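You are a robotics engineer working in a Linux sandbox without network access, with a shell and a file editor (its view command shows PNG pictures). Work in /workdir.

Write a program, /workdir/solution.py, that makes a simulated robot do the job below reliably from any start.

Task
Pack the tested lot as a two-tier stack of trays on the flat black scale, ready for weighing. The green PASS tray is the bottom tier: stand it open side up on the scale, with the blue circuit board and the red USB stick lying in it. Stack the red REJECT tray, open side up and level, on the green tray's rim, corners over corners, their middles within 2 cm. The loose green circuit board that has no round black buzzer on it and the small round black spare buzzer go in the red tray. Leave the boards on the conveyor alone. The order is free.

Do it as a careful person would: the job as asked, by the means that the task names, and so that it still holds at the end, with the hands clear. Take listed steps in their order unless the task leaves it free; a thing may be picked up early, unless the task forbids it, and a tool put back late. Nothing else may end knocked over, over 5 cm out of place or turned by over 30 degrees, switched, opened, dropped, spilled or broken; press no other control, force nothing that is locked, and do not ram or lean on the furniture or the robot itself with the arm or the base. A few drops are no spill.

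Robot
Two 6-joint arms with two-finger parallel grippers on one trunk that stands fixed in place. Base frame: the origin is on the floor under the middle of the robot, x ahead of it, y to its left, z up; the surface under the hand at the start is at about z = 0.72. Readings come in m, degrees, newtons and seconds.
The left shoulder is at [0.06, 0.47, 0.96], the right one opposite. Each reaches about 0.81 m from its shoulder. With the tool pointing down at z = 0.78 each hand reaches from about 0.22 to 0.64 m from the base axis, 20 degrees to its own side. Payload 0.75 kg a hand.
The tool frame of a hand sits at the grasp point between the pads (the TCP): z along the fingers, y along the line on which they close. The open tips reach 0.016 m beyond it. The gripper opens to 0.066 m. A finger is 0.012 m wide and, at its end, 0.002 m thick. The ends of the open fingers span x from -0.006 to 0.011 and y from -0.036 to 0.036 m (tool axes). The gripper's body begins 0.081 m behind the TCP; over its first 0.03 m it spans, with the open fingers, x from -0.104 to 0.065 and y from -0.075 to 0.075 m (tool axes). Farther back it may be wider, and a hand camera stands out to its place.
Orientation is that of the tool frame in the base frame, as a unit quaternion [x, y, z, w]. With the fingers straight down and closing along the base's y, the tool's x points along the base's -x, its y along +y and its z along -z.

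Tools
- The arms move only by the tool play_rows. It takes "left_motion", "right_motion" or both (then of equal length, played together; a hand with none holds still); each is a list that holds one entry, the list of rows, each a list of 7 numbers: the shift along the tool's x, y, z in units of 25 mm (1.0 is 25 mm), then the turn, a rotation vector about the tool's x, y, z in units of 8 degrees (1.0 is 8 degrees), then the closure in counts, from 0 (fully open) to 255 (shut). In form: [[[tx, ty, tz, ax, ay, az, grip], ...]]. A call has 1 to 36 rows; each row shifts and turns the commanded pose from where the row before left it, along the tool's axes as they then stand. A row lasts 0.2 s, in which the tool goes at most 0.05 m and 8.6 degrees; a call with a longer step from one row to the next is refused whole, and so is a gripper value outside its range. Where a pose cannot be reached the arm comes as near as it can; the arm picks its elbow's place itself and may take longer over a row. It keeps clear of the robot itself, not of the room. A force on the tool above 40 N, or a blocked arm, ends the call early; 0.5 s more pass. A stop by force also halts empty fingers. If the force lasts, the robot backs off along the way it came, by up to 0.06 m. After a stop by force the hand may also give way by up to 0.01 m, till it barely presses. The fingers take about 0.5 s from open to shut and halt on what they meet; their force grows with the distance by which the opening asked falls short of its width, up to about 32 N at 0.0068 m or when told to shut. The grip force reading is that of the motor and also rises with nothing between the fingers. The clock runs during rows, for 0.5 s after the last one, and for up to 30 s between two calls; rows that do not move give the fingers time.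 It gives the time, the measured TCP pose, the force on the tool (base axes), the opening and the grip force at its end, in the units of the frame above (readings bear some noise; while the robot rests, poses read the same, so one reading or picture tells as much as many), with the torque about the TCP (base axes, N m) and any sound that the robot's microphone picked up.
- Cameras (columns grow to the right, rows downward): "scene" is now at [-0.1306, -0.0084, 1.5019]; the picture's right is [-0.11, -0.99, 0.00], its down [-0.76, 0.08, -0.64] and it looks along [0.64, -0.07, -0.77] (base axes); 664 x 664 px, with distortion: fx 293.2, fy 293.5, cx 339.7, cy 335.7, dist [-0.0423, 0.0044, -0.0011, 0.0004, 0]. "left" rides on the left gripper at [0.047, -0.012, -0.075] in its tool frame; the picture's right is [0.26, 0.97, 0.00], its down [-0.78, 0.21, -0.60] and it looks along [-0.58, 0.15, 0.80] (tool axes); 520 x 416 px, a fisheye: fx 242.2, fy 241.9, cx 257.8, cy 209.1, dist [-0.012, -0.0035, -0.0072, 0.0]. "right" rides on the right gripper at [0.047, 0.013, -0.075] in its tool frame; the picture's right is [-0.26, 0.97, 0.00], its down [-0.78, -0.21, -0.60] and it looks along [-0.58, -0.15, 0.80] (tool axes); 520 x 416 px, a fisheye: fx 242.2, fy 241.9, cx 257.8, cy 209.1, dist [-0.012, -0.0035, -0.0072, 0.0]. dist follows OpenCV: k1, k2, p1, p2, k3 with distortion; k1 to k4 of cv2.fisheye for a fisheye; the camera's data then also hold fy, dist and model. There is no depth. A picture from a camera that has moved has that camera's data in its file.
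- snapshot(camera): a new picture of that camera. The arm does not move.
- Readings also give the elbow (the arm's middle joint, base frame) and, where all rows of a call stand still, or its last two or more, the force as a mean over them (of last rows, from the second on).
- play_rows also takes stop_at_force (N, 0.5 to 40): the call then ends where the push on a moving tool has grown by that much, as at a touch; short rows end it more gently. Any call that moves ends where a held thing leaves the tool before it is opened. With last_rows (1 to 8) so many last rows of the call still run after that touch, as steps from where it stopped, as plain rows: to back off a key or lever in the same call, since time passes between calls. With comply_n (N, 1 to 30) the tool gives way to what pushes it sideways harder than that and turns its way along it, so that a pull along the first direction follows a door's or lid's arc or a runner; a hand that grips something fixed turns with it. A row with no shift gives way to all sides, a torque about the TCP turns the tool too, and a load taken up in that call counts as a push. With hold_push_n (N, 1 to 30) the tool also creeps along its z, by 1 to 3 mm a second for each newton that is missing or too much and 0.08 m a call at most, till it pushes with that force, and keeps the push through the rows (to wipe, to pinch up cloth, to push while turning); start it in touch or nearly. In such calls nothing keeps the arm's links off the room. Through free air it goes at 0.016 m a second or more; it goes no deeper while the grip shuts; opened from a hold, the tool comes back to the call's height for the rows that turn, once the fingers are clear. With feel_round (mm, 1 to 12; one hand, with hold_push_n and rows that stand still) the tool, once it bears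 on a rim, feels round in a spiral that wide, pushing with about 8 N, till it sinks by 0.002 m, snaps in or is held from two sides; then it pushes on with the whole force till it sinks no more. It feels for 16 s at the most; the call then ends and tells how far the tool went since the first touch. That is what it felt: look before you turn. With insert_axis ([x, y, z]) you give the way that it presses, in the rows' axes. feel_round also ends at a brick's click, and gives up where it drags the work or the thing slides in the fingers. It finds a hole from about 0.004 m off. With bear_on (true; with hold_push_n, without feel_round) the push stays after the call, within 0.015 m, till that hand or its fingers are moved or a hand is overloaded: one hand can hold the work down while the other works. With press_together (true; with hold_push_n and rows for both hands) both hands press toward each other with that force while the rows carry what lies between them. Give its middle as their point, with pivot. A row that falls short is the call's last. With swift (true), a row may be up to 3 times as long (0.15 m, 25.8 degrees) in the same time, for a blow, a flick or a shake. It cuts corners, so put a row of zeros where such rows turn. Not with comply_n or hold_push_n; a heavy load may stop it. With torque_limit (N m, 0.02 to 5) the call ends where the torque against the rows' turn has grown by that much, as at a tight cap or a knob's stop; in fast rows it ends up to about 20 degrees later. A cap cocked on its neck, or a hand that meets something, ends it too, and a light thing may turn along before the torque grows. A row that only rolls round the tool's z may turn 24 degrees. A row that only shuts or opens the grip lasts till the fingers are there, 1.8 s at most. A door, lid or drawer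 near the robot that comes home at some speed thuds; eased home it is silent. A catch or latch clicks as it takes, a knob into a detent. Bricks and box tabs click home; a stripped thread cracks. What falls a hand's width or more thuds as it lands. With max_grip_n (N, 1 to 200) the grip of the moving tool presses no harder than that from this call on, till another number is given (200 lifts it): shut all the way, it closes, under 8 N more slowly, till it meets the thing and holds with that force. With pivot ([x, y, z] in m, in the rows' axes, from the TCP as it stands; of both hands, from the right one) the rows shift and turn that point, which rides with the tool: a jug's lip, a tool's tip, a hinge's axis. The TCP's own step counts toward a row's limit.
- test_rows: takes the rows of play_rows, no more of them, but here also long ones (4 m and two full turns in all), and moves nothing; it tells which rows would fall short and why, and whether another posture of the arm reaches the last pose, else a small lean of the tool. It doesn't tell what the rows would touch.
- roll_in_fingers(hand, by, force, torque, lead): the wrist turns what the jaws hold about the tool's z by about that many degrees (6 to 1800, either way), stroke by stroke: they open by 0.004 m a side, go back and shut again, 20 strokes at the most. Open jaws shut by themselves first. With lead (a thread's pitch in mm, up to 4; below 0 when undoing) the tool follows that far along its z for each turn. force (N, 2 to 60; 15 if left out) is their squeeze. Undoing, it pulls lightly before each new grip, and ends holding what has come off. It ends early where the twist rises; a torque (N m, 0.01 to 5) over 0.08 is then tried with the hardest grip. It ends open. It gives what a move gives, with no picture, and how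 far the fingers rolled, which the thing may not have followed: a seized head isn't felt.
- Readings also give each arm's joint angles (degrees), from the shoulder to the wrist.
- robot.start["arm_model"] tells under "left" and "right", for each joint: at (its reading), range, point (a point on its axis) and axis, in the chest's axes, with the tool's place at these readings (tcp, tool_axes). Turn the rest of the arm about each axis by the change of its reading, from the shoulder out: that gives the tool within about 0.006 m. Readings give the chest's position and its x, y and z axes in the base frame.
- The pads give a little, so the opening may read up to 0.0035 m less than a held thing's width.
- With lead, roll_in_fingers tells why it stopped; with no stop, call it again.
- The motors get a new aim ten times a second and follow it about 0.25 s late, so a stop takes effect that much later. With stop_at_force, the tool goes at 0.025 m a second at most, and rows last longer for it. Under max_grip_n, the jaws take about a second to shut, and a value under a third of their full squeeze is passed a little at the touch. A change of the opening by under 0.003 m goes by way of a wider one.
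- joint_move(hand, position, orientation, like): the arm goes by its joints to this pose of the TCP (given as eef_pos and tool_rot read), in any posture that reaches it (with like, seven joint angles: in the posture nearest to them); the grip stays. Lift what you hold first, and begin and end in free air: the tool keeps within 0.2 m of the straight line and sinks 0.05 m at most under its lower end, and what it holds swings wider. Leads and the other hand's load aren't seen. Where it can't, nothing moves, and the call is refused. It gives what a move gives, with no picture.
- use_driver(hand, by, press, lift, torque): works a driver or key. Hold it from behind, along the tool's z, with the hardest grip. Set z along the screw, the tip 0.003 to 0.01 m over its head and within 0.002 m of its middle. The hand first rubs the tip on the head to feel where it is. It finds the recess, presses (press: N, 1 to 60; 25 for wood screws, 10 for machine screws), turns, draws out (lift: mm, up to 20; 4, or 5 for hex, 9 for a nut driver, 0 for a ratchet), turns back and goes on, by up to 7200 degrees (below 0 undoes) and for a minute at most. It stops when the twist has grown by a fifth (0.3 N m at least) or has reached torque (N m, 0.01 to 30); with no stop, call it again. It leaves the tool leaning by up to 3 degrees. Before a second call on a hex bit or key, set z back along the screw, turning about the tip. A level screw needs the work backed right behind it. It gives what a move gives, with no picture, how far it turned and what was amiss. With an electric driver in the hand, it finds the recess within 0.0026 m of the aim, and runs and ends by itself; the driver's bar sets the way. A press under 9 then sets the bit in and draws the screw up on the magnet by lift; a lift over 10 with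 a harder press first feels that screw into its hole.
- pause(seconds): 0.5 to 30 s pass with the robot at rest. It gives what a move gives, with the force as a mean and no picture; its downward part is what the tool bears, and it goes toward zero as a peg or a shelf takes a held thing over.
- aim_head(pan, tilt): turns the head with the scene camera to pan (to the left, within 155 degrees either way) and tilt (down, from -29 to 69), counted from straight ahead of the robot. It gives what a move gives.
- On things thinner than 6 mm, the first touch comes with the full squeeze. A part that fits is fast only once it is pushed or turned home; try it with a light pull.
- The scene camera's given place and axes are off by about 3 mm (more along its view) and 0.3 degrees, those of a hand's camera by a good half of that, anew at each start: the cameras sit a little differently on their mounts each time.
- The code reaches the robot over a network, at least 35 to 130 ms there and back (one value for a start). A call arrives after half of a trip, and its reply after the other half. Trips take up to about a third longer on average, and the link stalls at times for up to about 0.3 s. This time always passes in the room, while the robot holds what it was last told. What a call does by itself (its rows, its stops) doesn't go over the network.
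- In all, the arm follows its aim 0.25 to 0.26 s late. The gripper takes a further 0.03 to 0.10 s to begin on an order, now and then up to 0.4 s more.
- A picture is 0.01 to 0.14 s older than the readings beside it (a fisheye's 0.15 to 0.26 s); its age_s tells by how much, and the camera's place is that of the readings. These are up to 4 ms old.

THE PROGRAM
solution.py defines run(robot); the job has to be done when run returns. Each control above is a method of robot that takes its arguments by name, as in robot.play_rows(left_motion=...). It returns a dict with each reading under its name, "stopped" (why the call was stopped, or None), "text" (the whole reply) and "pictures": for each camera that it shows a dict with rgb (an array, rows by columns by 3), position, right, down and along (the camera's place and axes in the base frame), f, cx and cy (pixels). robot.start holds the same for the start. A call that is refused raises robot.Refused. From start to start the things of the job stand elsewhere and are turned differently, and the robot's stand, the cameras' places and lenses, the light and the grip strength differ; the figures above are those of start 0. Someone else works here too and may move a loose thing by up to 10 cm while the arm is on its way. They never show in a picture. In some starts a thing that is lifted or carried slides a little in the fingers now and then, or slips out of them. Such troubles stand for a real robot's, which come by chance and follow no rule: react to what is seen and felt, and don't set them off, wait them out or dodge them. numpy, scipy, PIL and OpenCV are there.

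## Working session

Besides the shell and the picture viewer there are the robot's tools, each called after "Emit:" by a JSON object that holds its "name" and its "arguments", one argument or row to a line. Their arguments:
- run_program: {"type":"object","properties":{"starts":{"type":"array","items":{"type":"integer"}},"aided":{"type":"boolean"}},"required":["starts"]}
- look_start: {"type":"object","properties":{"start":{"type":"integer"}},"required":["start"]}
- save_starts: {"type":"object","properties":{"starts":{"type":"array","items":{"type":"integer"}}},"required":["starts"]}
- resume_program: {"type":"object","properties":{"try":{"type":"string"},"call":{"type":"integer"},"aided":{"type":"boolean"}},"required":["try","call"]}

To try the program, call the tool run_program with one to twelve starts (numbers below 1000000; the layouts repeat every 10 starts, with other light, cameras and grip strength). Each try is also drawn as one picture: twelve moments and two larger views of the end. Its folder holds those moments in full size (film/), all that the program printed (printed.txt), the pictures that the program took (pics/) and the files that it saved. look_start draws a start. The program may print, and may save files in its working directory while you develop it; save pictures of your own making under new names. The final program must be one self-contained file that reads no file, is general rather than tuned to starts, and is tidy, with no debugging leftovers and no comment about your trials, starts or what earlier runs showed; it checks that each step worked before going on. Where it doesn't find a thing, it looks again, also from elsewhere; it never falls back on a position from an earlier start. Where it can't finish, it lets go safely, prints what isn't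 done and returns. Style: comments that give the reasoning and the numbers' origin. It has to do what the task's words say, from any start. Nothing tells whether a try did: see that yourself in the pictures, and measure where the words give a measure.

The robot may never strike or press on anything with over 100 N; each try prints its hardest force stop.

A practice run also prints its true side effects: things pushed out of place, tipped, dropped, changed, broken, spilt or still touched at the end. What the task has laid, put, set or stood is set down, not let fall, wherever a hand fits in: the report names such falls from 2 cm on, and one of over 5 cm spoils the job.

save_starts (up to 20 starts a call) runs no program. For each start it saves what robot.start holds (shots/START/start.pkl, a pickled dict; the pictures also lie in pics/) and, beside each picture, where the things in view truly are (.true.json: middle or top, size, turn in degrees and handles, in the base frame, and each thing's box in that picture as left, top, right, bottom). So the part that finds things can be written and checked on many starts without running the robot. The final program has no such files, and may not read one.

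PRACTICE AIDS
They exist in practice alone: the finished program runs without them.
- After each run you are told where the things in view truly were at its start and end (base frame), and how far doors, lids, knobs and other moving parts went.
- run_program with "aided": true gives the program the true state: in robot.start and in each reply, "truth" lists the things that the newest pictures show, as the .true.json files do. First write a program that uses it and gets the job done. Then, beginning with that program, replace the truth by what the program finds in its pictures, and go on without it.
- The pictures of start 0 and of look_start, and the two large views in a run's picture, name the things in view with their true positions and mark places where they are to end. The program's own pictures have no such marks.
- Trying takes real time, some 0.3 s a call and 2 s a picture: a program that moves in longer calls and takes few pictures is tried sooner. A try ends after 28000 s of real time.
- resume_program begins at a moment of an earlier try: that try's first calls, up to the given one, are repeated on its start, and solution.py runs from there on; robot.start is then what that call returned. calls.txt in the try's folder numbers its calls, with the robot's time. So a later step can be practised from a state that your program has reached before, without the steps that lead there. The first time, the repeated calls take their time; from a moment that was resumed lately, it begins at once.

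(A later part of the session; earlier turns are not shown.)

```bash
cd /workdir && cat src/p1_geometry.py dev/h.py dev/cases.py dev/ed.py
```

```text
"""Packs the tested lot as a two-tier stack of trays on the scale.

The stack is built from the bottom up: green tray onto the scale, USB stick and blue board into
it, red tray onto its rim, buzzer and green board into that. So both trays are carried empty, and
the scale, in the middle of the bench, is a place that either arm reaches.

The scene camera tells where things stand, and all places are counted in its frame. The hands lie
millimetres and degrees from where their motors say, so before each grip the hand's camera looks
into a tray: a large, level outline at a known place, which gives the hand's true pose. Heights
are found by touch. The trays have 3 mm walls and no lip, so the free hand's camera watches the
rims while the red tray is set down.

The bench is surveyed anew after every step, and whatever is not in its place is done again. That
also covers a thing that someone has moved or that has slipped out of the fingers.

Numbers marked "given" are from the robot's description or the task. The sizes of the things and
fixtures, their colours and the joints' lag are measured on this equipment. Lengths are in metres
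and angles in radians; poses are 4 x 4 matrices.
"""

import collections
import contextlib
import copy
import itertools

import cv2
import numpy as np
from scipy import fft
from scipy.spatial import ConvexHull
from scipy.spatial.transform import Rotation

MM = 0.001
DEG = np.pi / 180


class Trouble(Exception):
    """A step did not work. The job frees the hands, looks at the bench again and goes on."""


# ---------------------------------------------------------------- geometry

def pose(p=(0, 0, 0), R=None):
    T = np.eye(4)
    T[:3, 3] = p
    if R is not None:
        T[:3, :3] = R
    return T


def turn(x=0.0, y=0.0, z=0.0):
    """Rotation matrix of a rotation vector."""
    return cv2.Rodrigues(np.array([x, y, z], float))[0]


def flat(x, y, z, yaw=0.0):
    """A level pose."""
    return pose((x, y, z), turn(z=yaw))


def raised(T, dz):
    return pose((0, 0, dz)) @ T


def inv(T):
    return pose(-T[:3, :3].T @ T[:3, 3], T[:3, :3].T)


def apply(T, points):
    return np.asarray(points, float) @ T[:3, :3].T + T[:3, 3]


def minus(A, B):
    """Shift and turn (six numbers, base axes) that take pose B to pose A."""
    return np.r_[A[:3, 3] - B[:3, 3], Rotation.from_matrix(A[:3, :3] @ B[:3, :3].T).as_rotvec()]


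def plus(T, d):
    """The inverse of minus: T, shifted and turned by d."""
    return pose(T[:3, 3] + d[:3], turn(*d[3:]) @ T[:3, :3])


def yaw_of(T):
    return np.arctan2(T[1, 0], T[0, 0])


def tilt_of(T):
    return np.arccos(np.clip(T[2, 2], -1, 1))


def levelled(T, z=None):
    """T without its tilt, and at the height z if that is given."""
    return flat(T[0, 3], T[1, 3], T[2, 3] if z is None else z, yaw_of(T))


def wrap(angle, period=2 * np.pi):
    return (angle + period / 2) % period - period / 2


def apart(A, B):
    """The distance between two poses, seen from above."""
    return np.linalg.norm(A[:2, 3] - B[:2, 3])


def between(some, others):
    """The least gap between two sets of balls (x, y, z, radius)."""
    return (np.linalg.norm(some[:, None, :3] - others[:, :3], axis=-1) - some[:, None, 3] - others[:, 3]).min()


def orthonormal(M):
    """The rotation nearest to M; axes are reported with few digits."""
    u, _, vt = np.linalg.svd(np.asarray(M, float))
    return u @ vt


def box(low, high):
    """The eight corners of a box, from low to high."""
    return np.array(list(itertools.product(*zip(low, high))), float)


class Solid:
    """A convex body, to ask what it hides from a camera."""

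    def __init__(self, corners, margin=0.0):
        self.corners = corners
        planes = np.unique(ConvexHull(corners).equations.round(6), axis=0)
        self.normals, self.offsets = planes[:, :3], planes[:, 3] - margin

    def hides(self, eye, points):
        """A line of sight is cut if it is behind all faces at once before it gets to its point."""
        start = self.normals @ eye + self.offsets
        rate = self.normals @ (points - eye).T
        t = -start[:, None] / np.where(np.abs(rate) < 1e-9, 1e-9, rate)
        enter = np.where(rate < 0, t, 0).max(0)
        leave = np.where(rate >= 0, t, 1).min(0)
        return enter < np.minimum(leave, 1)


# ======== dev harness ========
import pickle, traceback, time
np.set_printoptions(precision=1, suppress=True, linewidth=200)
_N={'scale':'kitchen scale','green tray':'pass tray','red tray':'reject tray','blue board':'circuit board','green board':'circuit board without a buzzer','USB stick':'usb stick','buzzer':'spare buzzer'}
_TR={}; _F=[None,None,None]; _CALL=[0]; _SNAP=[0]; _CASES=[]; _LAST=[None]; _J=[]; _LOADED=set()
def _w(*a):
    print('[%d]'%_CALL[0],*a,file=_F[0]); _F[0].flush()
def _tp(n):
    t=_TR.get(_N[n])
    if t is None: return None
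    return flat(t['centre'][0],t['centre'][1],t['foot_top_z'][0],(t['yaw']+(90 if t['size'][1]>t['size'][0] else 0))*DEG)
def _e(T,T0):
    if T is None or T0 is None: return None
    return np.r_[(T[:3,3]-T0[:3,3])*1000,wrap(yaw_of(T)-yaw_of(T0),np.pi)/DEG,tilt_of(T)/DEG]
def _md(d): return np.r_[d[:3]*1000,d[3:]/DEG]
class _Rob:
    def __init__(s,r): s.r=r; s.start=r.start; s.Refused=r.Refused; s.upd(r.start)
    def upd(s,r):
        for t in r.get('truth',[]) or []:
            if 'size' in t and 'centre' in t and t['name'] in _N.values() and t['centre'][0]<0.72:
                o=_TR.get(t['name']); _TR[t['name']]=t
                if o is not None and _F[0] is not None and np.linalg.norm(np.subtract(o['centre'],t['centre']))>0.004 and t['name'] not in _LOADED:
                    _w('TRUE MOVE',t['name'],np.subtract(t['centre'],o['centre'])*1000,'tilt',t.get('tilt'))
    def __getattr__(s,k):
        f=getattr(s.r,k)
        def g(**a):
            try: r=f(**a)
            except s.Refused as e: _w('REFUSED',k,e); raise
            _CALL[0]+=1
            if _J and _J[0].load: _LOADED.update(_N[x.name] for x in _J[0].bench.things if _J[0].load.thing in (x,x.holder))
            if k=='snapshot':
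                s.upd(r)
                if not _J[0].load and a['camera']=='scene': _LOADED.clear()
                _SNAP[0]+=1; r['pictures'][a['camera']]['n']=_SNAP[0]
            else: _LAST[0]=r
            if r.get('stopped'): _w('STOPPED',r['stopped'])
            if 'heard' in r.get('text','') or 'sound' in r.get('text',''): _w('SOUND',[l for l in r['text'].split('\n') if 'heard' in l or 'sound' in l])
            return r
        return g
def _wrap(cls,name,after,before=None):
    f=getattr(cls,name)
    def g(self,*a,**k):
        if before: before(self,name,*a)
        r=f(self,*a,**k); after(self,r,*a); return r
    setattr(cls,name,g)
def _case(b,kind,v,t,*a):
    _CASES.append(dict(kind=kind,call=_CALL[0],n=v.lens.get('n'),lens={k:x for k,x in v.lens.items() if k!='rgb'},place=v.place.copy(),
      blockers=[(T,s.corners,s.normals,s.offsets) for T,s in v.blockers],thing=t.name,args=a,
      state=[(x.holder and x.holder.name,x.seat) for x in b.things],astray=[x.astray for x in b.things],truth={x.name:_tp(x.name) for x in b.things},tilt={x.name:_TR.get(_N[x.name],{}).get('tilt') for x in b.things}))
def _rel(a,b):
    A,B=_tp(a),_tp(b)
    if A is None or B is None: return None
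    return '%s tilt %s'%(_e(inv(B)@A,np.eye(4))[:4],_TR[_N[a]].get('tilt'))
def _se(t):
    if t.pose is None: return ' None'
    return (_e(t.pose,_tp(t.name))[:4] if _tp(t.name) is not None else t.pose[:3,3]*1000).round().astype(int)
_wrap(Bench,'survey',lambda j,r,v:_w('survey',*['%s%s%s'%(t.name,'*' if t.holder else '',_se(t)) for t in j.things if t.holder is None or isinstance(t,Tray)]))
_wrap(Bench,'see',lambda j,r,arm,t,*a:_w('see',arm.side,t.name,r,'ASTRAY'*t.astray+'OVER'*int(getattr(t,'overturned',0)),'%.2f %.2f'%(_F[2].score,_F[2].share) if _F[2] else None,_F[2] and _F[2].spread[3:5]/DEG,'err',_e(t.pose,_tp(t.name)),*(['shift',arm.shift*1000,Rotation.from_matrix(arm.twist).as_rotvec()/DEG] if isinstance(t,Tray) else [])))
_mp=make_plan
def make_plan(b,arms,t,*a):
    p=_mp(b,arms,t,*a)
    if p is None: return p
    _w('PLAN',t.name,p.arm.side,'lean %.0f'%(np.arcsin(-p.grip[2,0])/DEG),p.grip[:3,3]*1000,'spot',p.spot[:2,3]*1000); return p
_wrap(Job,'pick',lambda j,p,t:_w('picked',t.name,'gap %.1f'%(p.arm.gap*1000)))
_wrap(Job,'lay',lambda j,p,t:_w('LAID',t.name,t.holder and t.holder.name,'seat',_e(t.seat,np.eye(4)) if t.holder else '','true',_rel(t.name,j.bench.homes[t].name)))
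_wrap(Job,'stack',lambda j,p:_w('STACKED',_e(j.bench.red.seat,np.eye(4)),'true',_rel('red tray','green tray')))
_wrap(Bench,'stands',lambda b,r,v:_w('stands',r,np.array(getattr(b,'dbg',[0]))*1000),lambda b,k,v:_case(b,k,v,b.red))
_wrap(Job,'seek',lambda j,p,t:_w('SOUGHT',t.name,t.holder and t.holder.name,_e(t.pose,_tp(t.name)),'true tilt',_TR.get(_N[t.name],{}).get('tilt'),'z',_TR.get(_N[t.name],{}).get('foot_top_z')))
_MV=[]
_wrap(Arm,'move',lambda a,r,g,*x:_MV.append((a.hand[2,3]-g[2,3])*1000))
_wrap(Arm,'touch_down',lambda a,h,g,*r:_w('touch',a.side,'over %.1f'%(h*1000),'hand-goal',_md(minus(a.hand,g)),'deficits',np.array(_MV)),lambda *a:_MV.clear())
_wrap(Bench,'spot',lambda j,f,*a:0,_case)
_wrap(Bench,'sight',lambda j,f,*a:_F.__setitem__(2,f))
_fo=fit_outline
def fit_outline(view,thing,guess,sigma):
    f=_fo(view,thing,guess,sigma); _F[1]=f; return f
_wrap(Bench,'refit',lambda j,T,v,t,g,*a:_w('  refit',t.name,'%.2f'%_F[1].share,_F[1].count,None if _F[1].pose is None else _md(minus(_F[1].pose,g)),'err',_e(T,_tp(t.name))),_case)
_wrap(Job,'offset',lambda j,off,*a:_w('   stack off',_md(off),'true',_e(_tp('red tray'),None if _tp('green tray') is None else raised(_tp('green tray'),.035)),_TR.get('reject tray',{}).get('tilt')))
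_wrap(Job,'__init__',lambda j,r,*a:_J.__setitem__(slice(None),[j]))
_ti=Trouble.__init__
def _tinit(s,*a): _ti(s,*a); _w('TROUBLE',*a)
Trouble.__init__=_tinit
_run=run
def run(robot):
    _F[:]=[open('log.txt','w'),None,None]; _TR.clear(); _CALL[0]=_SNAP[0]=0; _CASES.clear(); t0=time.process_time()
    try: _run(_Rob(robot))
    except Exception:
        _w(traceback.format_exc()); print('CRASH',traceback.format_exc()[-300:])
    _w('END cpu %.0f'%(time.process_time()-t0),'t',_LAST[0]['t'],*['| %s %s'%(t.name,_rel(t.name,h.name)) for t,h in _J[0].bench.homes.items()])
    pickle.dump(dict(cases=_CASES,gains=dict(scene=_J[0].gain,**{a.side:a.gain for a in _J[0].arms})),open('cases.pkl','wb'))
from lib import *
import copy
def load_cases(run):
    d=glob.glob('/workdir/runs/'+run+'*')[0] if not os.path.isdir('/workdir/runs/'+run) else '/workdir/runs/'+run
    D=pickle.load(open(d+'/cases.pkl','rb')); fs=sorted(f for f in glob.glob(d+'/pics/*.png') if not os.path.basename(f).startswith('000'))
    for c in D['cases']:
        c['file']=fs[c['n']-1]; c['cam']=c['file'][:-4].split('_')[-1]; c['gain']=D['gains'][c['cam']]; c['run']=os.path.basename(d)
    return D['cases']
def restore(c):
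    lens=dict(c['lens']); lens['rgb']=cv2.imread(c['file'])[...,::-1].copy()
    v=View(lens,c['gain'],c['place'].copy())
    for T,corners,n,o in c['blockers']:
        s=Solid.__new__(Solid); s.corners,s.normals,s.offsets=corners,n,o; v.blockers.append((T,s))
    b=Bench(); N={t.name:t for t in b.things}
    for t,(h,seat) in zip(b.things,c['state']): t.holder,t.seat=N.get(h),seat
    for t,a in zip(b.things,c.get('astray',[])): t.astray=a
    return b,v,N[c['thing']]
def err(T,T0):
    if T is None or T0 is None: return None
    return np.r_[(T[:3,3]-T0[:3,3])*1000,wrap(yaw_of(T)-yaw_of(T0),np.pi)/DEG,tilt_of(T)/DEG]
def sub(f,a,b,n=1):
    f='/workdir/'+f; s=open(f).read(); assert s.count(a)>=1,(f,a); open(f,'w').write(s.replace(a,b) if n==0 else s.replace(a,b,n))
def between(f,a,b,new):
    f='/workdir/'+f; s=open(f).read(); i=s.index(a); j=s.index(b,i) if b else len(s); open(f,'w').write(s[:i]+new+s[j:])
```

```bash
cd /workdir && cut -c1-210 runs/022_start94/log.txt | head -90; ls runs/022_start94 runs/022_start94/pics | head -80
```

```text
[6] survey scale[8 5 0 0] green tray[6 6 0 0] red tray[10  0  0  0] blue board[9 6 0 0] green board[0 9 0 2] USB stick[19 -1  0  0] buzzer[12  5  0 87]
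[6] PLAN green tray left lean 7 [78.5  1.  29.9] spot [12.  0.]
[9] see left green tray True  0.94 1.00 [1.  0.6] err [ 6.4  6.4  0.  -0.1  0. ] shift [ 9.6  8.  -1.5] [ 0.4 -0.1 -3.5]
[14]   refit green tray 1.00 47 [-0.3 -0.8  0.8 -1.1 -0.2  0.1] err [ 6.1  5.5  0.8 -0.   1.1]
[18] picked green tray gap 2.2
[20]   refit green tray 1.00 24 [-0.5 -1.4 -1.3  0.5  0.3  0.2] err [ 5.2  6.4  4.  -0.6  1.3]
[29] touch left over 1.2 hand-goal [0.8 0.4 2.1 0.3 0.  0.1] deficits [-0.7 -1.5 -1.4 -1.2  0.3  2.4]
[31] LAID green tray None seat  true [ 12.  -1.  31. -89.] tilt 2
[34] survey scale[8 6 0 1] green tray*[10  5  0  0] red tray[10  0  0  0] blue board[ 1  6  0 -1] green board[0 9 0 2] USB stick[19 -1  0  0] buzzer[11  4  0 87]
[34] PLAN USB stick right lean 14 [ 2.9  0.  17.5] spot [-44. -12.]
[36] see right green tray True  0.37 0.68 [1.8 1.7] err [  1.4 -13.3 -11.5   5.4   0. ] shift [0. 0. 0.] [0. 0. 0.]
[39] see right USB stick True  0.95 1.00 [2.7 2.7] err [10.  -9.1 -3.8  3.2  0. ]
[41]   refit USB stick 0.98 59 [-0.7  8.  -1.8 -0.9 -2.5  1.4] err [ 9.4 -1.1 -5.6  4.6  2.7]
[48] touch right over 7.6 hand-goal [ 0.8  0.2  7.6 -0.2 -0.1  0.1] deficits [1.6 1.5 0.5 1.1 3.6]
[49] picked USB stick gap 17.0
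[51]   refit USB stick 0.96 26 [ 0.1  2.3  2.9 -0.4 -2.2 -1.2] err [12.1  2.6 -5.2  3.9  2. ]
[51]   refit green tray 1.00 28 [-0.8 10.5 -2.5 -0.1 -2.2 -0.4] err [  0.6  -2.9 -14.    5.    2.2]
[58] touch right over 7.6 hand-goal [ 3.1  4.2  7.6  0.6 -0.6  0.1] deficits [ 0.9 -0.9  0.8  3.1]
[64] TRUE MOVE pass tray [ 2. -7.  0.] tilt 0
[64] see right green tray True  0.72 1.00 [0.5 0.6] err [-1.4  4.1 -0.   3.   0. ] shift [-1.4  5.  10. ] [5.  2.5 0.4]
[64] see right USB stick True  0.93 1.00 [3.  2.9] err [ 7.8  4.2 -1.1  3.3  0. ]
[64] LAID USB stick green tray seat [-40.2 -11.8   3.  -88.7   0. ] true [ 39.2   4.6   4.  -89. ] tilt 0
[66] survey scale[8 5 0 0] green tray*[ 9  5  0 -1] red tray[10  0  0 -1] blue board[ 1  6  0 -1] green board[0 9 0 0] buzzer[12  5  0 87]
[66] PLAN blue board left lean 14 [-12.2 -24.2  22.4] spot [23.  0.]
[68] see left green tray True  0.95 1.00 [0.5 0.6] err [ 9.1  4.7 -0.  -0.6  0. ] shift [ 7.5  4.9 -2.3] [ 1.5 -0.8 -3.1]
[68] see left USB stick True  0.97 1.00 [2.9 2.8] err [16.6  3.6 -1.2 -0.1  0. ]
[72] see left blue board True  0.55 0.91 [0.8 1.5] err [10.4  1.3 -2.9  0.2  0. ]
[74]   refit blue board 0.88 68 [-1.  -0.  -1.3 -0.5 -1.4 -0.1] err [ 9.4  1.3 -4.2  0.1  1.5]
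[80] touch left over 8.5 hand-goal [ 2.3 -1.5  8.5 -0.3 -0.7  0.1] deficits [-0.9 -0.5  1.5  2.9]
[81] picked blue board gap 4.2
[83] STOPPED stopped in row 14 (left hand): the held thing left the tool; the commanded pose is now the measured one
[83] TROUBLE a move was stopped in row 14 (left hand): the held thing left the tool; the commanded pose is now the measured one
[88] TRUE MOVE pass tray [-21. -69.   0.] tilt 0
[88] TRUE MOVE usb stick [-22. -69.   0.] tilt 0
[88] survey scale[8 5 0 0] green tray[ 24  -2 -18   0] red tray[10  1  0  0] blue board[  0 -21   3   9] green board[0 9 0 2] buzzer[12  4  0 87]
[88] PLAN green tray right lean -0 [-78.5  -1.   29. ] spot [12.  0.]
[91] see right green tray True  0.94 1.00 [1.4 0.5] err [ 23.8  -2.2 -18.   -0.2   0. ] shift [ 20.9  -2.7 -11.6] [ 5.5  2.3 -3.2]
[91] see right USB stick True  0.76 0.85 [3.  2.9] err [ 28.6  -4.2 -22.7   0.3   0. ]
[96]   refit green tray 1.00 48 [-2.3  1.7  1.9  0.7 -0.5  2.1] err [ 21.6  -0.5 -16.1   1.9   0.9]
[100] picked green tray gap 2.2
[102]   refit green tray 1.00 23 [-0.   0.5 -1.5 -0.7  0.4 -0.2] err [ 23.2  -2.4 -13.    1.3   0.9]
[118] TROUBLE the right hand met nothing where it should
[137] touch right over -12.7 hand-goal [  5.1   1.1 -10.5   0.5  -0.7  -0.3] deficits [-0.1 -1.6 -0.5  0.8 -0.2 -0.4  0.3 -0.9 -0.4 -0.1  0.3  1.8  3.1  3.8  3.9  5.5  8.9]
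[142] survey scale[8 5 0 0] green tray[ 12   1 -18   2] red tray[10  1  0  0] blue board[ -1 -23   3   9] green board[0 9 0 2] buzzer[12  5  0 87]
[145] SOUGHT green tray None [ 25.7  -3.1 -17.2  -0.9   0.9] true tilt 0 z [0.738, 0.773]
[145] PLAN green tray right lean 14 [-78.5  -2.9  30.5] spot [12.  0.]
[149] see right green tray True ASTRAY 0.91 0.99 [0.5 0.7] err [ 27.9   0.4 -15.5   0.5   0. ] shift [ 20.9  -2.7 -11.6] [ 5.5  2.3 -3.2]
[153]   refit green tray 1.00 78 [-10.2  -5.2  -1.5   1.2   0.3   0.4] err [ 17.7  -4.8 -16.9   0.9   1.3]
[157] picked green tray gap 2.3
[159]   refit green tray 0.96 49 [ 1.4  0.6 -2.8 -0.6  0.1  0.2] err [ 20.4  -5.7 -13.9   1.3   1.1]
[174] TROUBLE the right hand met nothing where it should
[193] TROUBLE the right hand met nothing where it should
[199] TRUE MOVE circuit board [3. 4. 0.] tilt 0
[199] survey scale[8 5 0 0] green tray[ 17  -6 -18   3] red tray[10  1  0  0] blue board[ -4 -27   3   9] green board[0 9 0 1] buzzer[11  4  0 87]
[202] SOUGHT green tray None [ 25.6  -2.6 -17.2  -0.7   0.7] true tilt 0 z [0.738, 0.773]
[202] PLAN green tray right lean -0 [-78.5  -1.   29. ] spot [12.  0.]
[205] see right green tray True ASTRAY 0.95 1.00 [0.5 0.7] err [ 23.8  -2.3 -18.   -0.4   0. ] shift [ 20.9  -2.7 -11.6] [ 5.5  2.3 -3.2]
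[210]   refit green tray 1.00 49 [-2.7  0.4  0.5 -0.7 -1.2  2.5] err [ 21.1  -1.9 -17.5   2.1   1.3]
[214] picked green tray gap 3.1
[216]   refit green tray 0.34 10 [  3.2 -52.6  19.3  -0.3  -0.   -1. ] err [ 22.8  -2.4 -14.1   0.8   0.3]
[232] TROUBLE the right hand met nothing where it should
[250] TROUBLE the right hand met nothing where it should
[255] survey scale[8 5 0 0] green tray[ 20   5 -18   3] red tray[10  1  0  0] blue board[ -4 -28   3   9] green board[0 9 0 2] buzzer[12  4  0 87]
[260] SOUGHT green tray None [ 28.6   5.4 -13.3   1.4   1.8] true tilt 0 z [0.738, 0.773]
[260] PLAN green tray right lean -0 [-78.5   1.   29. ] spot [12.  0.]
[264] see right green tray True ASTRAY 0.90 0.99 [0.5 0.7] err [ 28.  -0. -16.   1.   0.] shift [ 20.9  -2.7 -11.6] [ 5.5  2.3 -3.2]
[268]   refit green tray 0.99 77 [-8.6 -1.6  0.5  1.4  0.4  1.1] err [ 19.4  -1.6 -15.5   2.    1.4]
[272] picked green tray gap 3.1
[274]   refit green tray 1.00 43 [ 0.7 -1.1 -3.8 -1.5  0.2 -0.5] err [ 21.9  -2.9 -11.1   0.8   1.5]
[290] TROUBLE the right hand met nothing where it should
[308] TROUBLE the right hand met nothing where it should
[314] TRUE MOVE circuit board [4. 5. 0.] tilt 0
[314] survey scale[8 5 0 0] green tray[ 19  -1 -18  -1] red tray[10  1  0  0] blue board[ -8 -33   3   8] green board[0 8 0 1] buzzer[11  4  0 87]
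[319] SOUGHT green tray None [ 28.2   5.4 -13.2   1.2   1.8] true tilt 0 z [0.738, 0.773]
[319] PLAN green tray right lean -0 [-78.5  -1.   29. ] spot [12.  0.]
[322] see right green tray True ASTRAY 0.89 1.00 [0.7 0.7] err [ 22.5  -2.6 -18.5   0.2   0. ] shift [ 20.9  -2.7 -11.6] [ 5.5  2.3 -3.2]
[326]   refit green tray 1.00 49 [-1.3  1.5  2.1  0.5 -0.5  1.8] err [ 21.3  -1.1 -16.3   2.    0.7]
[330] picked green tray gap 2.5
[332]   refit green tray 1.00 19 [-0.3  1.  -5.7 -0.9  0.5 -0. ] err [ 22.8  -2.  -12.6   1.    1.1]
[348] TROUBLE the right hand met nothing where it should
[366] TROUBLE the right hand met nothing where it should
[371] TRUE MOVE circuit board [2. 4. 0.] tilt 0
[371] survey scale[8 5 0 0] green tray[ 21   3 -18   2] red tray[10  0  0 -1] blue board[-10 -37   3   7] green board[0 9 0 0] buzzer[ 5  5  0 87]
[371] END cpu 122 t 725.6 | green tray [ 29. -78.  18.  87.] tilt 0 | USB stick [63.7 27.4  4.  83. ] tilt 0 | blue board [-152.5    6.     0.    14. ] tilt 0 | red tray [193.9 -68.9 -18.    3. ] tilt 0 | buzze
runs/022_start94:
calls.txt
cases.pkl
film
film.png
log.txt
pics
printed.txt
solution.py

runs/022_start94/pics:
000_left.json
000_left.png
000_right.json
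000_right.png
000_scene.json
000_scene.png
007_scene.json
007_scene.png
011_left.json
011_left.png
017_left.json
017_left.png
025_left.json
025_left.png
042_scene.json
042_scene.png
045_right.json
045_right.png
049_right.json
049_right.png
051_right.json
051_right.png
064_right.json
064_right.png
080_right.json
080_right.png
082_scene.json
082_scene.png
085_left.json
085_left.png
090_left.json
090_left.png
093_left.json
093_left.png
109_scene.json
109_scene.png
113_right.json
113_right.png
118_right.json
118_right.png
125_right.json
125_right.png
169_scene.json
169_scene.png
171_right.json
171_right.png
177_right.json
177_right.png
182_right.json
182_right.png
188_right.json
188_right.png
231_scene.json
231_scene.png
233_right.json
233_right.png
238_right.json
238_right.png
243_right.json
243_right.png
250_right.json
250_right.png
291_scene.json
291_scene.png
294_right.json
294_right.png
301_right.json
301_right.png
305_right.json
```

```bash
cd /workdir && sed -n 74,100p runs/022_start94/calls.txt | cut -c1-200; cat dev/sheet.py; python3 - <<'E'
import cv2,numpy as np
d='runs/022_start94/pics/'
ims=[cv2.resize(cv2.imread(d+n)[200:520,150:560],None,fx=1.7,fy=1.7,interpolation=cv2.INTER_CUBIC) for n in ('082_scene.png','109_scene.png')]
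a=np.hstack(ims)
b=np.hstack([cv2.imread(d+n) for n in ('085_left.png','090_left.png','093_left.png')])
b=cv2.resize(b,(a.shape[1],int(b.shape[0]*a.shape[1]/b.shape[1])))
cv2.imwrite('v/a.png',np.vstack([a,b]))
E
```

```text
74 169.6 s snapshot
75 170.9 s play_rows
76 172.5 s play_rows
77 173.8 s play_rows
78 175.0 s play_rows
79 176.2 s play_rows
80 177.2 s play_rows
81 178.4 s play_rows
82 187.0 s play_rows
83 190.3 s play_rows
84 191.2 s joint_move
85 192.4 s play_rows
86 194.7 s play_rows
87 199.6 s play_rows
88 199.7 s snapshot
89 210.8 s play_rows
90 212.0 s play_rows
91 212.1 s snapshot
92 215.3 s play_rows
93 218.2 s play_rows
94 220.1 s play_rows
95 221.7 s play_rows
96 221.8 s snapshot
97 223.1 s play_rows
98 224.3 s play_rows
99 226.4 s play_rows
100 227.6 s play_rows
import sys,cv2,numpy as np,glob,os
def sheet(files,out,cols=3,fx=1.25,crop=None):
    ims=[]
    for f in files:
        im=cv2.imread(f)
        if crop: im=im[crop[1]:crop[3],crop[0]:crop[2]]
        elif im.shape[0]!=416: im=cv2.resize(im[150:566,72:592],(520,416))
        im=cv2.resize(im,None,fx=fx,fy=fx,interpolation=cv2.INTER_CUBIC)
        cv2.putText(im,os.path.basename(f)[:-4],(5,18),0,0.6,(0,255,255),2)
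        ims.append(im)
    while len(ims)%cols: ims.append(ims[0]*0)
    cv2.imwrite(out,np.vstack([np.hstack(ims[i:i+cols]) for i in range(0,len(ims),cols)]))
if __name__=='__main__':
    d=sys.argv[1]; cols=int(sys.argv[2]); fx=float(sys.argv[3])
    fs=[sorted(glob.glob(f'{d}/pics/{int(n):03d}_*.png'))[0] for n in sys.argv[4:]]
    sheet(fs,'v/a.png',cols,fx)
```

View /workdir/v/a.png

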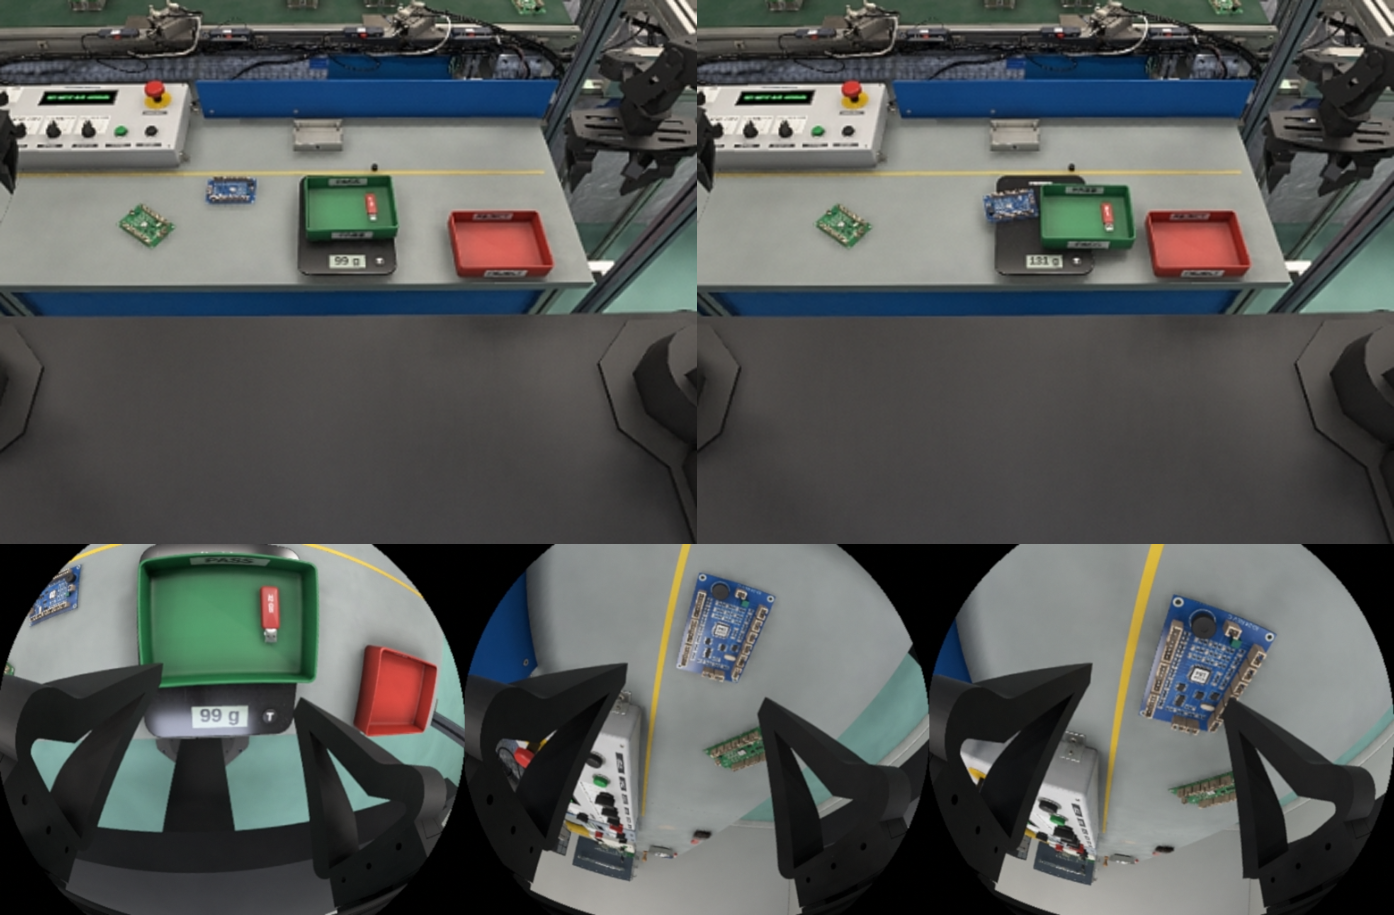

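```bash
cd /workdir && cat > solution.py <<'E'
def run(robot):
    for cam in ("left","scene"):
        r=robot.snapshot(camera=cam)
        for t in r.get("truth",[]):
            if t["name"] in ("circuit board","pass tray") and t["centre"][0]<0.7: print(cam,t["name"],t["centre"],t.get("tilt"),t.get("foot_top_z"))
    print(robot.start["left_eef_pos"],robot.start["left_finger_gap"])
E
```

```text
(no output)
```

Emit:
{"name": "resume_program", "arguments": {
  "try": "022_start94",
  "call": 82,
  "aided": true
}}

```text
start 94: the program crashed; ended at 186 s after 1 calls; force stops 0; side effects: board is still touched; picture: runs/023_start94/film.png
truly, at the start (base frame, m): pass tray middle [0.38, 0.154, 0.737], turned -90.0 degrees; kitchen scale pan top [0.428, -0.046, 0.738], turned -90.0 degrees; circuit board middle [0.495, 0.171, 0.727], turned 0.0 degrees; pass tray top [0.38, 0.154, 0.723], turned -90.0 degrees; usb stick middle [0.571, -0.342, 0.724], turned 155.0 degrees; reject tray middle [0.36, -0.314, 0.737], turned -90.0 degrees; circuit board without a buzzer middle [0.414, 0.321, 0.726], turned 144.0 degrees; reject tray top [0.36, -0.314, 0.723], turned -90.0 degrees; spare buzzer middle [0.55, -0.109, 0.725], turned -87.0 degrees; kitchen scale tare button middle [0.324, -0.101, 0.739], slid to -0.0 (shut 0.0, open 0.002); kitchen scale middle [0.41, -0.046, 0.729], turned -90.0 degrees; black stop button middle [0.6, 0.33, 0.779], slid to -0.0 (shut 0.0, open 0.005); green start button middle [0.6, 0.39, 0.779], slid to -0.0 (shut 0.0, open 0.005); red emergency stop middle [0.695, 0.335, 0.799], slid to 0.0 (shut 0.0, open 0.008); number five board carrier middle [0.63, 0.004, 0.733], turned 0.0 degrees; station selector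 middle [0.6, 0.455, 0.784], turned to 60.0 degrees (shut 0.0, open 120.0)
truly, at the end (base frame, m): pass tray middle [0.427, -0.058, 0.755], turned -89.0 degrees; kitchen scale pan top [0.428, -0.046, 0.738], turned -90.0 degrees; circuit board middle [0.459, 0.04, 0.807], turned -109.0 degrees; pass tray top [0.427, -0.058, 0.741], turned -89.0 degrees; usb stick middle [0.435, -0.089, 0.746], turned 178.0 degrees; reject tray middle [0.36, -0.314, 0.737], turned -90.0 degrees; circuit board without a buzzer middle [0.414, 0.321, 0.726], turned 144.0 degrees; reject tray top [0.36, -0.314, 0.723], turned -90.0 degrees; kitchen scale middle [0.41, -0.046, 0.729], turned -90.0 degrees; kitchen scale tare button middle [0.324, -0.101, 0.739], slid to -0.0 (shut 0.0, open 0.002); number five board carrier middle [0.63, 0.004, 0.733], turned 0.0 degrees; black stop button middle [0.6, 0.33, 0.779], slid to -0.0 (shut 0.0, open 0.005); right amplifier lead middle [0.786, -0.057, 0.814]; green start button middle [0.6, 0.39, 0.779], slid to -0.0 (shut 0.0, open 0.005); red emergency stop middle [0.695, 0.335, 0.799], slid to 0.0 (shut 0.0, open 0.008); right cylinder cable middle [0.782, -0.191, 0.851]
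truly, parts that move: kitchen scale tare button slides from 0 (shut) to 2 (open) mm: -0 at the start, -0 to -0 on the way, -0 at the end; black stop button slides from 0 (shut) to 5 (open) mm: -0 at the start, -0 to -0 on the way, -0 at the end; green start button slides from 0 (shut) to 5 (open) mm: -0 at the start, -0 to -0 on the way, -0 at the end; red emergency stop slides from 0 (shut) to 8 (open) mm: 0 at the start, 0 to 0 on the way, 0 at the end; station selector turns from 0 (shut) to 120 (open) degrees: 60 at the start, 60 to 60 on the way, 60 at the end; speed dial turns from 0 (shut) to 120 (open) degrees: 60 at the start, 60 to 60 on the way, 60 at the end; direction switch turns from 0 (shut) to 90 (open) degrees: 90 at the start, 90 to 90 on the way, 90 at the end; right near clamp jaw slides from 0 (shut) to 60 (open) mm: 0.3 at the start, 0.3 to 0.3 on the way, 0.3 at the end
left pass tray [0.427, -0.058, 0.755] 0 [0.738, 0.773]
left circuit board [0.459, 0.04, 0.807] 3 [0.799, 0.816]
Traceback (most recent call last):
  File "solution.py", line 5, in run
    if t["name"] in ("circuit board","pass tray") and t["centre"][0]<0.7: print(cam,t["name"],t["centre"],t.get("tilt"),t.get("foot_top_z"))
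                                                      ~^^^^^^^^^^
KeyError: 'centre'
```

```bash
cd /workdir && cat > solution.py <<'E'
def run(robot):
    for cam in ("left","scene"):
        r=robot.snapshot(camera=cam)
        for t in r.get("truth",[]):
            if t["name"] in ("circuit board","pass tray") and "centre" in t and t["centre"][0]<0.7: print(cam,t["name"],t["centre"],t.get("tilt"),t.get("foot_top_z"))
    print(robot.start["left_eef_pos"],robot.start["left_finger_gap"])
E
```

```text
(no output)
```

Emit:
{"name": "resume_program", "arguments": {
  "try": "022_start94",
  "call": 83,
  "aided": true
}}

```text
start 94: the program ran to its end; ended at 190 s after 2 calls; force stops 0; side effects: board is still touched; picture: runs/024_start94/film.png
truly, at the start (base frame, m): pass tray middle [0.38, 0.154, 0.737], turned -90.0 degrees; kitchen scale pan top [0.428, -0.046, 0.738], turned -90.0 degrees; circuit board middle [0.495, 0.171, 0.727], turned 0.0 degrees; pass tray top [0.38, 0.154, 0.723], turned -90.0 degrees; usb stick middle [0.571, -0.342, 0.724], turned 155.0 degrees; reject tray middle [0.36, -0.314, 0.737], turned -90.0 degrees; circuit board without a buzzer middle [0.414, 0.321, 0.726], turned 144.0 degrees; reject tray top [0.36, -0.314, 0.723], turned -90.0 degrees; spare buzzer middle [0.55, -0.109, 0.725], turned -87.0 degrees; kitchen scale tare button middle [0.324, -0.101, 0.739], slid to -0.0 (shut 0.0, open 0.002); kitchen scale middle [0.41, -0.046, 0.729], turned -90.0 degrees; black stop button middle [0.6, 0.33, 0.779], slid to -0.0 (shut 0.0, open 0.005); green start button middle [0.6, 0.39, 0.779], slid to -0.0 (shut 0.0, open 0.005); red emergency stop middle [0.695, 0.335, 0.799], slid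 to 0.0 (shut 0.0, open 0.008); number five board carrier middle [0.63, 0.004, 0.733], turned 0.0 degrees; station selector middle [0.6, 0.455, 0.784], turned to 60.0 degrees (shut 0.0, open 120.0)
truly, at the end (base frame, m): pass tray middle [0.427, -0.058, 0.755], turned -89.0 degrees; kitchen scale pan top [0.428, -0.046, 0.738], turned -90.0 degrees; circuit board middle [0.425, -0.037, 0.807], turned -179.0 degrees; pass tray top [0.427, -0.058, 0.741], turned -89.0 degrees; usb stick middle [0.435, -0.089, 0.746], turned 178.0 degrees; reject tray middle [0.36, -0.314, 0.737], turned -90.0 degrees; circuit board without a buzzer middle [0.414, 0.321, 0.726], turned 144.0 degrees; reject tray top [0.36, -0.314, 0.723], turned -90.0 degrees; spare buzzer middle [0.55, -0.109, 0.725], turned -87.0 degrees; kitchen scale middle [0.41, -0.046, 0.729], turned -90.0 degrees; kitchen scale tare button middle [0.324, -0.101, 0.739], slid to -0.0 (shut 0.0, open 0.002); number five board carrier middle [0.63, 0.004, 0.733], turned 0.0 degrees; right amplifier lead middle [0.786, -0.057, 0.814]; right cylinder cable middle [0.782, -0.191, 0.851]; right switch lead middle [0.774, -0.233, 0.853]
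truly, parts that move: kitchen scale tare button slides from 0 (shut) to 2 (open) mm: -0 at the start, -0 to -0 on the way, -0 at the end; black stop button slides from 0 (shut) to 5 (open) mm: -0 at the start, -0 to -0 on the way, -0 at the end; green start button slides from 0 (shut) to 5 (open) mm: -0 at the start, -0 to -0 on the way, -0 at the end; red emergency stop slides from 0 (shut) to 8 (open) mm: 0 at the start, 0 to 0 on the way, 0 at the end; station selector turns from 0 (shut) to 120 (open) degrees: 60 at the start, 60 to 60 on the way, 60 at the end
left pass tray [0.427, -0.058, 0.755] 0 [0.738, 0.773]
left circuit board [0.425, -0.037, 0.807] 2 [0.798, 0.816]
scene pass tray [0.427, -0.058, 0.755] 0 [0.738, 0.773]
scene circuit board [0.425, -0.037, 0.807] 2 [0.798, 0.816]
[0.4022, -0.0193, 0.8309] 0.0042
```

```bash
cd /workdir && cut -c1-200 runs/022_start93/log.txt | grep -E "survey|SOUGHT|LAID|STACK|TROUBLE|END|TRUE"; cat dev/lib.py; python3 - <<'E'
import cv2,numpy as np,glob
fs=sorted(glob.glob('runs/022_start93/pics/*_scene.png'))
print(fs)
ims=[cv2.resize(cv2.imread(n)[230:400,200:520],None,fx=2.2,fy=2.2,interpolation=cv2.INTER_CUBIC) for n in fs[1:7]]
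cv2.imwrite('v/a.png',np.vstack([np.hstack(ims[i:i+2]) for i in (0,2,4)]))
E
```

```text
[6] survey scale None green tray[ 4 -1  0  0] red tray[3 2 0 0] blue board[-2  0  0 -1] green board[ 0 -6  0  0] USB stick[ 1 -4  0  0] buzzer[ 566 -116  720]
[9] SOUGHT scale None [-7.5 -1.6  0.   0.8  0. ] true tilt 0 z [0.72, 0.738]
[31] LAID green tray None seat  true [ -1.  -2.  33. -89.] tilt 2
[34] survey scale[ 27 -24   0 -90] green tray[5 1 0 1] red tray[ 3  2  0 -1] blue board[-2  0  0 -1] green board[-1 -6  0  0] USB stick[ 1 -4  0  0] buzzer[  4   0   0 -47]
[58] LAID green tray None seat  true [ 21. -34.  54.  -1.] tilt 1
[61] survey scale[ 28 -26   0 -90] green tray*[6 1 0 0] red tray[3 2 0 0] blue board[-2  0  0  0] green board[ 0 -6  0  0] USB stick[ 1 -4  0  0] buzzer[  0   0   0 -47]
[92] LAID USB stick green tray seat [46.6 -6.   3.  89.   0. ] true [44.  -0.2  4.  89. ] tilt 0
[94] survey scale[ 28 -26   0 -90] green tray*[6 1 0 0] red tray[3 2 0 0] blue board[-2  0  0 -1] green board[-1 -6  0  0] buzzer[  4   1   0 -47]
[131] LAID blue board green tray seat [-17.6  -0.9   3.   -0.2   0. ] true [-17.   -1.3   4.    0. ] tilt 0
[133] survey scale[ 28 -26   0 -90] green tray*[7 1 0 0] red tray[3 2 0 0] green board[ 0 -6  0  0] buzzer[  4   1   0 -47]
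[165] STACKED [-0.   0.7 35.   0.   0. ] true [ 1.  1. 35.  0.] tilt 0
[167] survey scale[ 28 -26   0 -90] green tray*[7 2 0 0] red tray*[6 1 0 0] green board[ 0 -6  0  0] buzzer[  4   1   0 -47]
[200] LAID buzzer red tray seat [51.1 29.8  3.   0.   0. ] true [-50.5 -28.9   4.   46. ] tilt 0
[202] survey scale[ 28 -26   0 -90] green tray*[1 1 0 0] red tray*[6 2 0 0] green board[ 0 -6  0  0]
[237] LAID green board red tray seat [-10.6   0.2   3.   -0.9   0. ] true [10.   0.2  4.  -1. ] tilt 0
[239] survey scale[ 28 -26   0 -90] green tray*[6 0 0 0] red tray*[5 1 0 0]
[239] END cpu 92 t 504.3 | green tray [ 26. -38.  18.  -1.] tilt 0 | USB stick [42.  -1.3  4.  89. ] tilt 0 | blue board [-19.   -2.3   4.    0. ] tilt 0 | red tray [-0.  1. 35.  0.] tilt 0 | buzzer [
import glob,pickle,json,os,sys
for f in sorted(glob.glob('/workdir/src/p*.py')): exec(compile(open(f).read(),f,'exec'))
np.set_printoptions(precision=1,suppress=True,linewidth=190)
def readT(r,side): return pose(r[side+'_eef_pos'],Rotation.from_quat(r[side+'_tool_rot']).as_matrix())
def true_pose(t):
    yaw=t['yaw']+(90 if t['size'][1]>t['size'][0] else 0)
    return flat(t['centre'][0],t['centre'][1],t['foot_top_z'][0],yaw*DEG)
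def truths(i):
    d={}
    for c in ['scene','left','right']:
        for t in json.load(open(f'/workdir/shots/{i}/pics/000_{c}.true.json'))['things']:
            if 'size' in t and 'centre' in t: d[t['name']]=t
    return d
def mmdeg(d): return np.r_[d[:3]*1000,d[3:]/DEG]
def draw(view,fits,fx=2):
    im=cv2.resize(view.lens['rgb'][...,::-1].copy(),None,fx=fx,fy=fx,interpolation=cv2.INTER_CUBIC)
    for f in fits:
        if f.pose is None: continue
        p,found,good,r=getattr(f,'debug',([],[],[],0))
        for a,b,g in zip(view.project(apply(f.pose,p)),found,good):
            cv2.circle(im,tuple(np.round((a+.5)*fx-.5).astype(int)),1,(0,255,255) if g else (255,0,255),-1)
    return im
def ray(view,uv):
    from scipy.optimize import least_squares
    f=lambda a: view.project(apply(view.place,[[a[0],a[1],1.0]]))[0]-uv
    a=least_squares(f,[0,0.]).x; d=view.place[:3,:3]@np.r_[a,1]; return view.place[:3,3],d/np.linalg.norm(d)
def hit(view,uv,axis,val):
    o,d=ray(view,np.array(uv,float)); return o+d*(val-o[axis])/d[axis]
def load(s,run='005'): return pickle.load(open(f'/workdir/runs/{run}_start{s}/log.pkl','rb'))
['runs/022_start93/pics/000_scene.png', 'runs/022_start93/pics/007_scene.png', 'runs/022_start93/pics/043_scene.png', 'runs/022_start93/pics/077_scene.png', 'runs/022_start93/pics/116_scene.png', 'runs/022_start93/pics/161_scene.png', 'runs/022_start93/pics/198_scene.png', 'runs/022_start93/pics/236_scene.png', 'runs/022_start93/pics/276_scene.png']
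```

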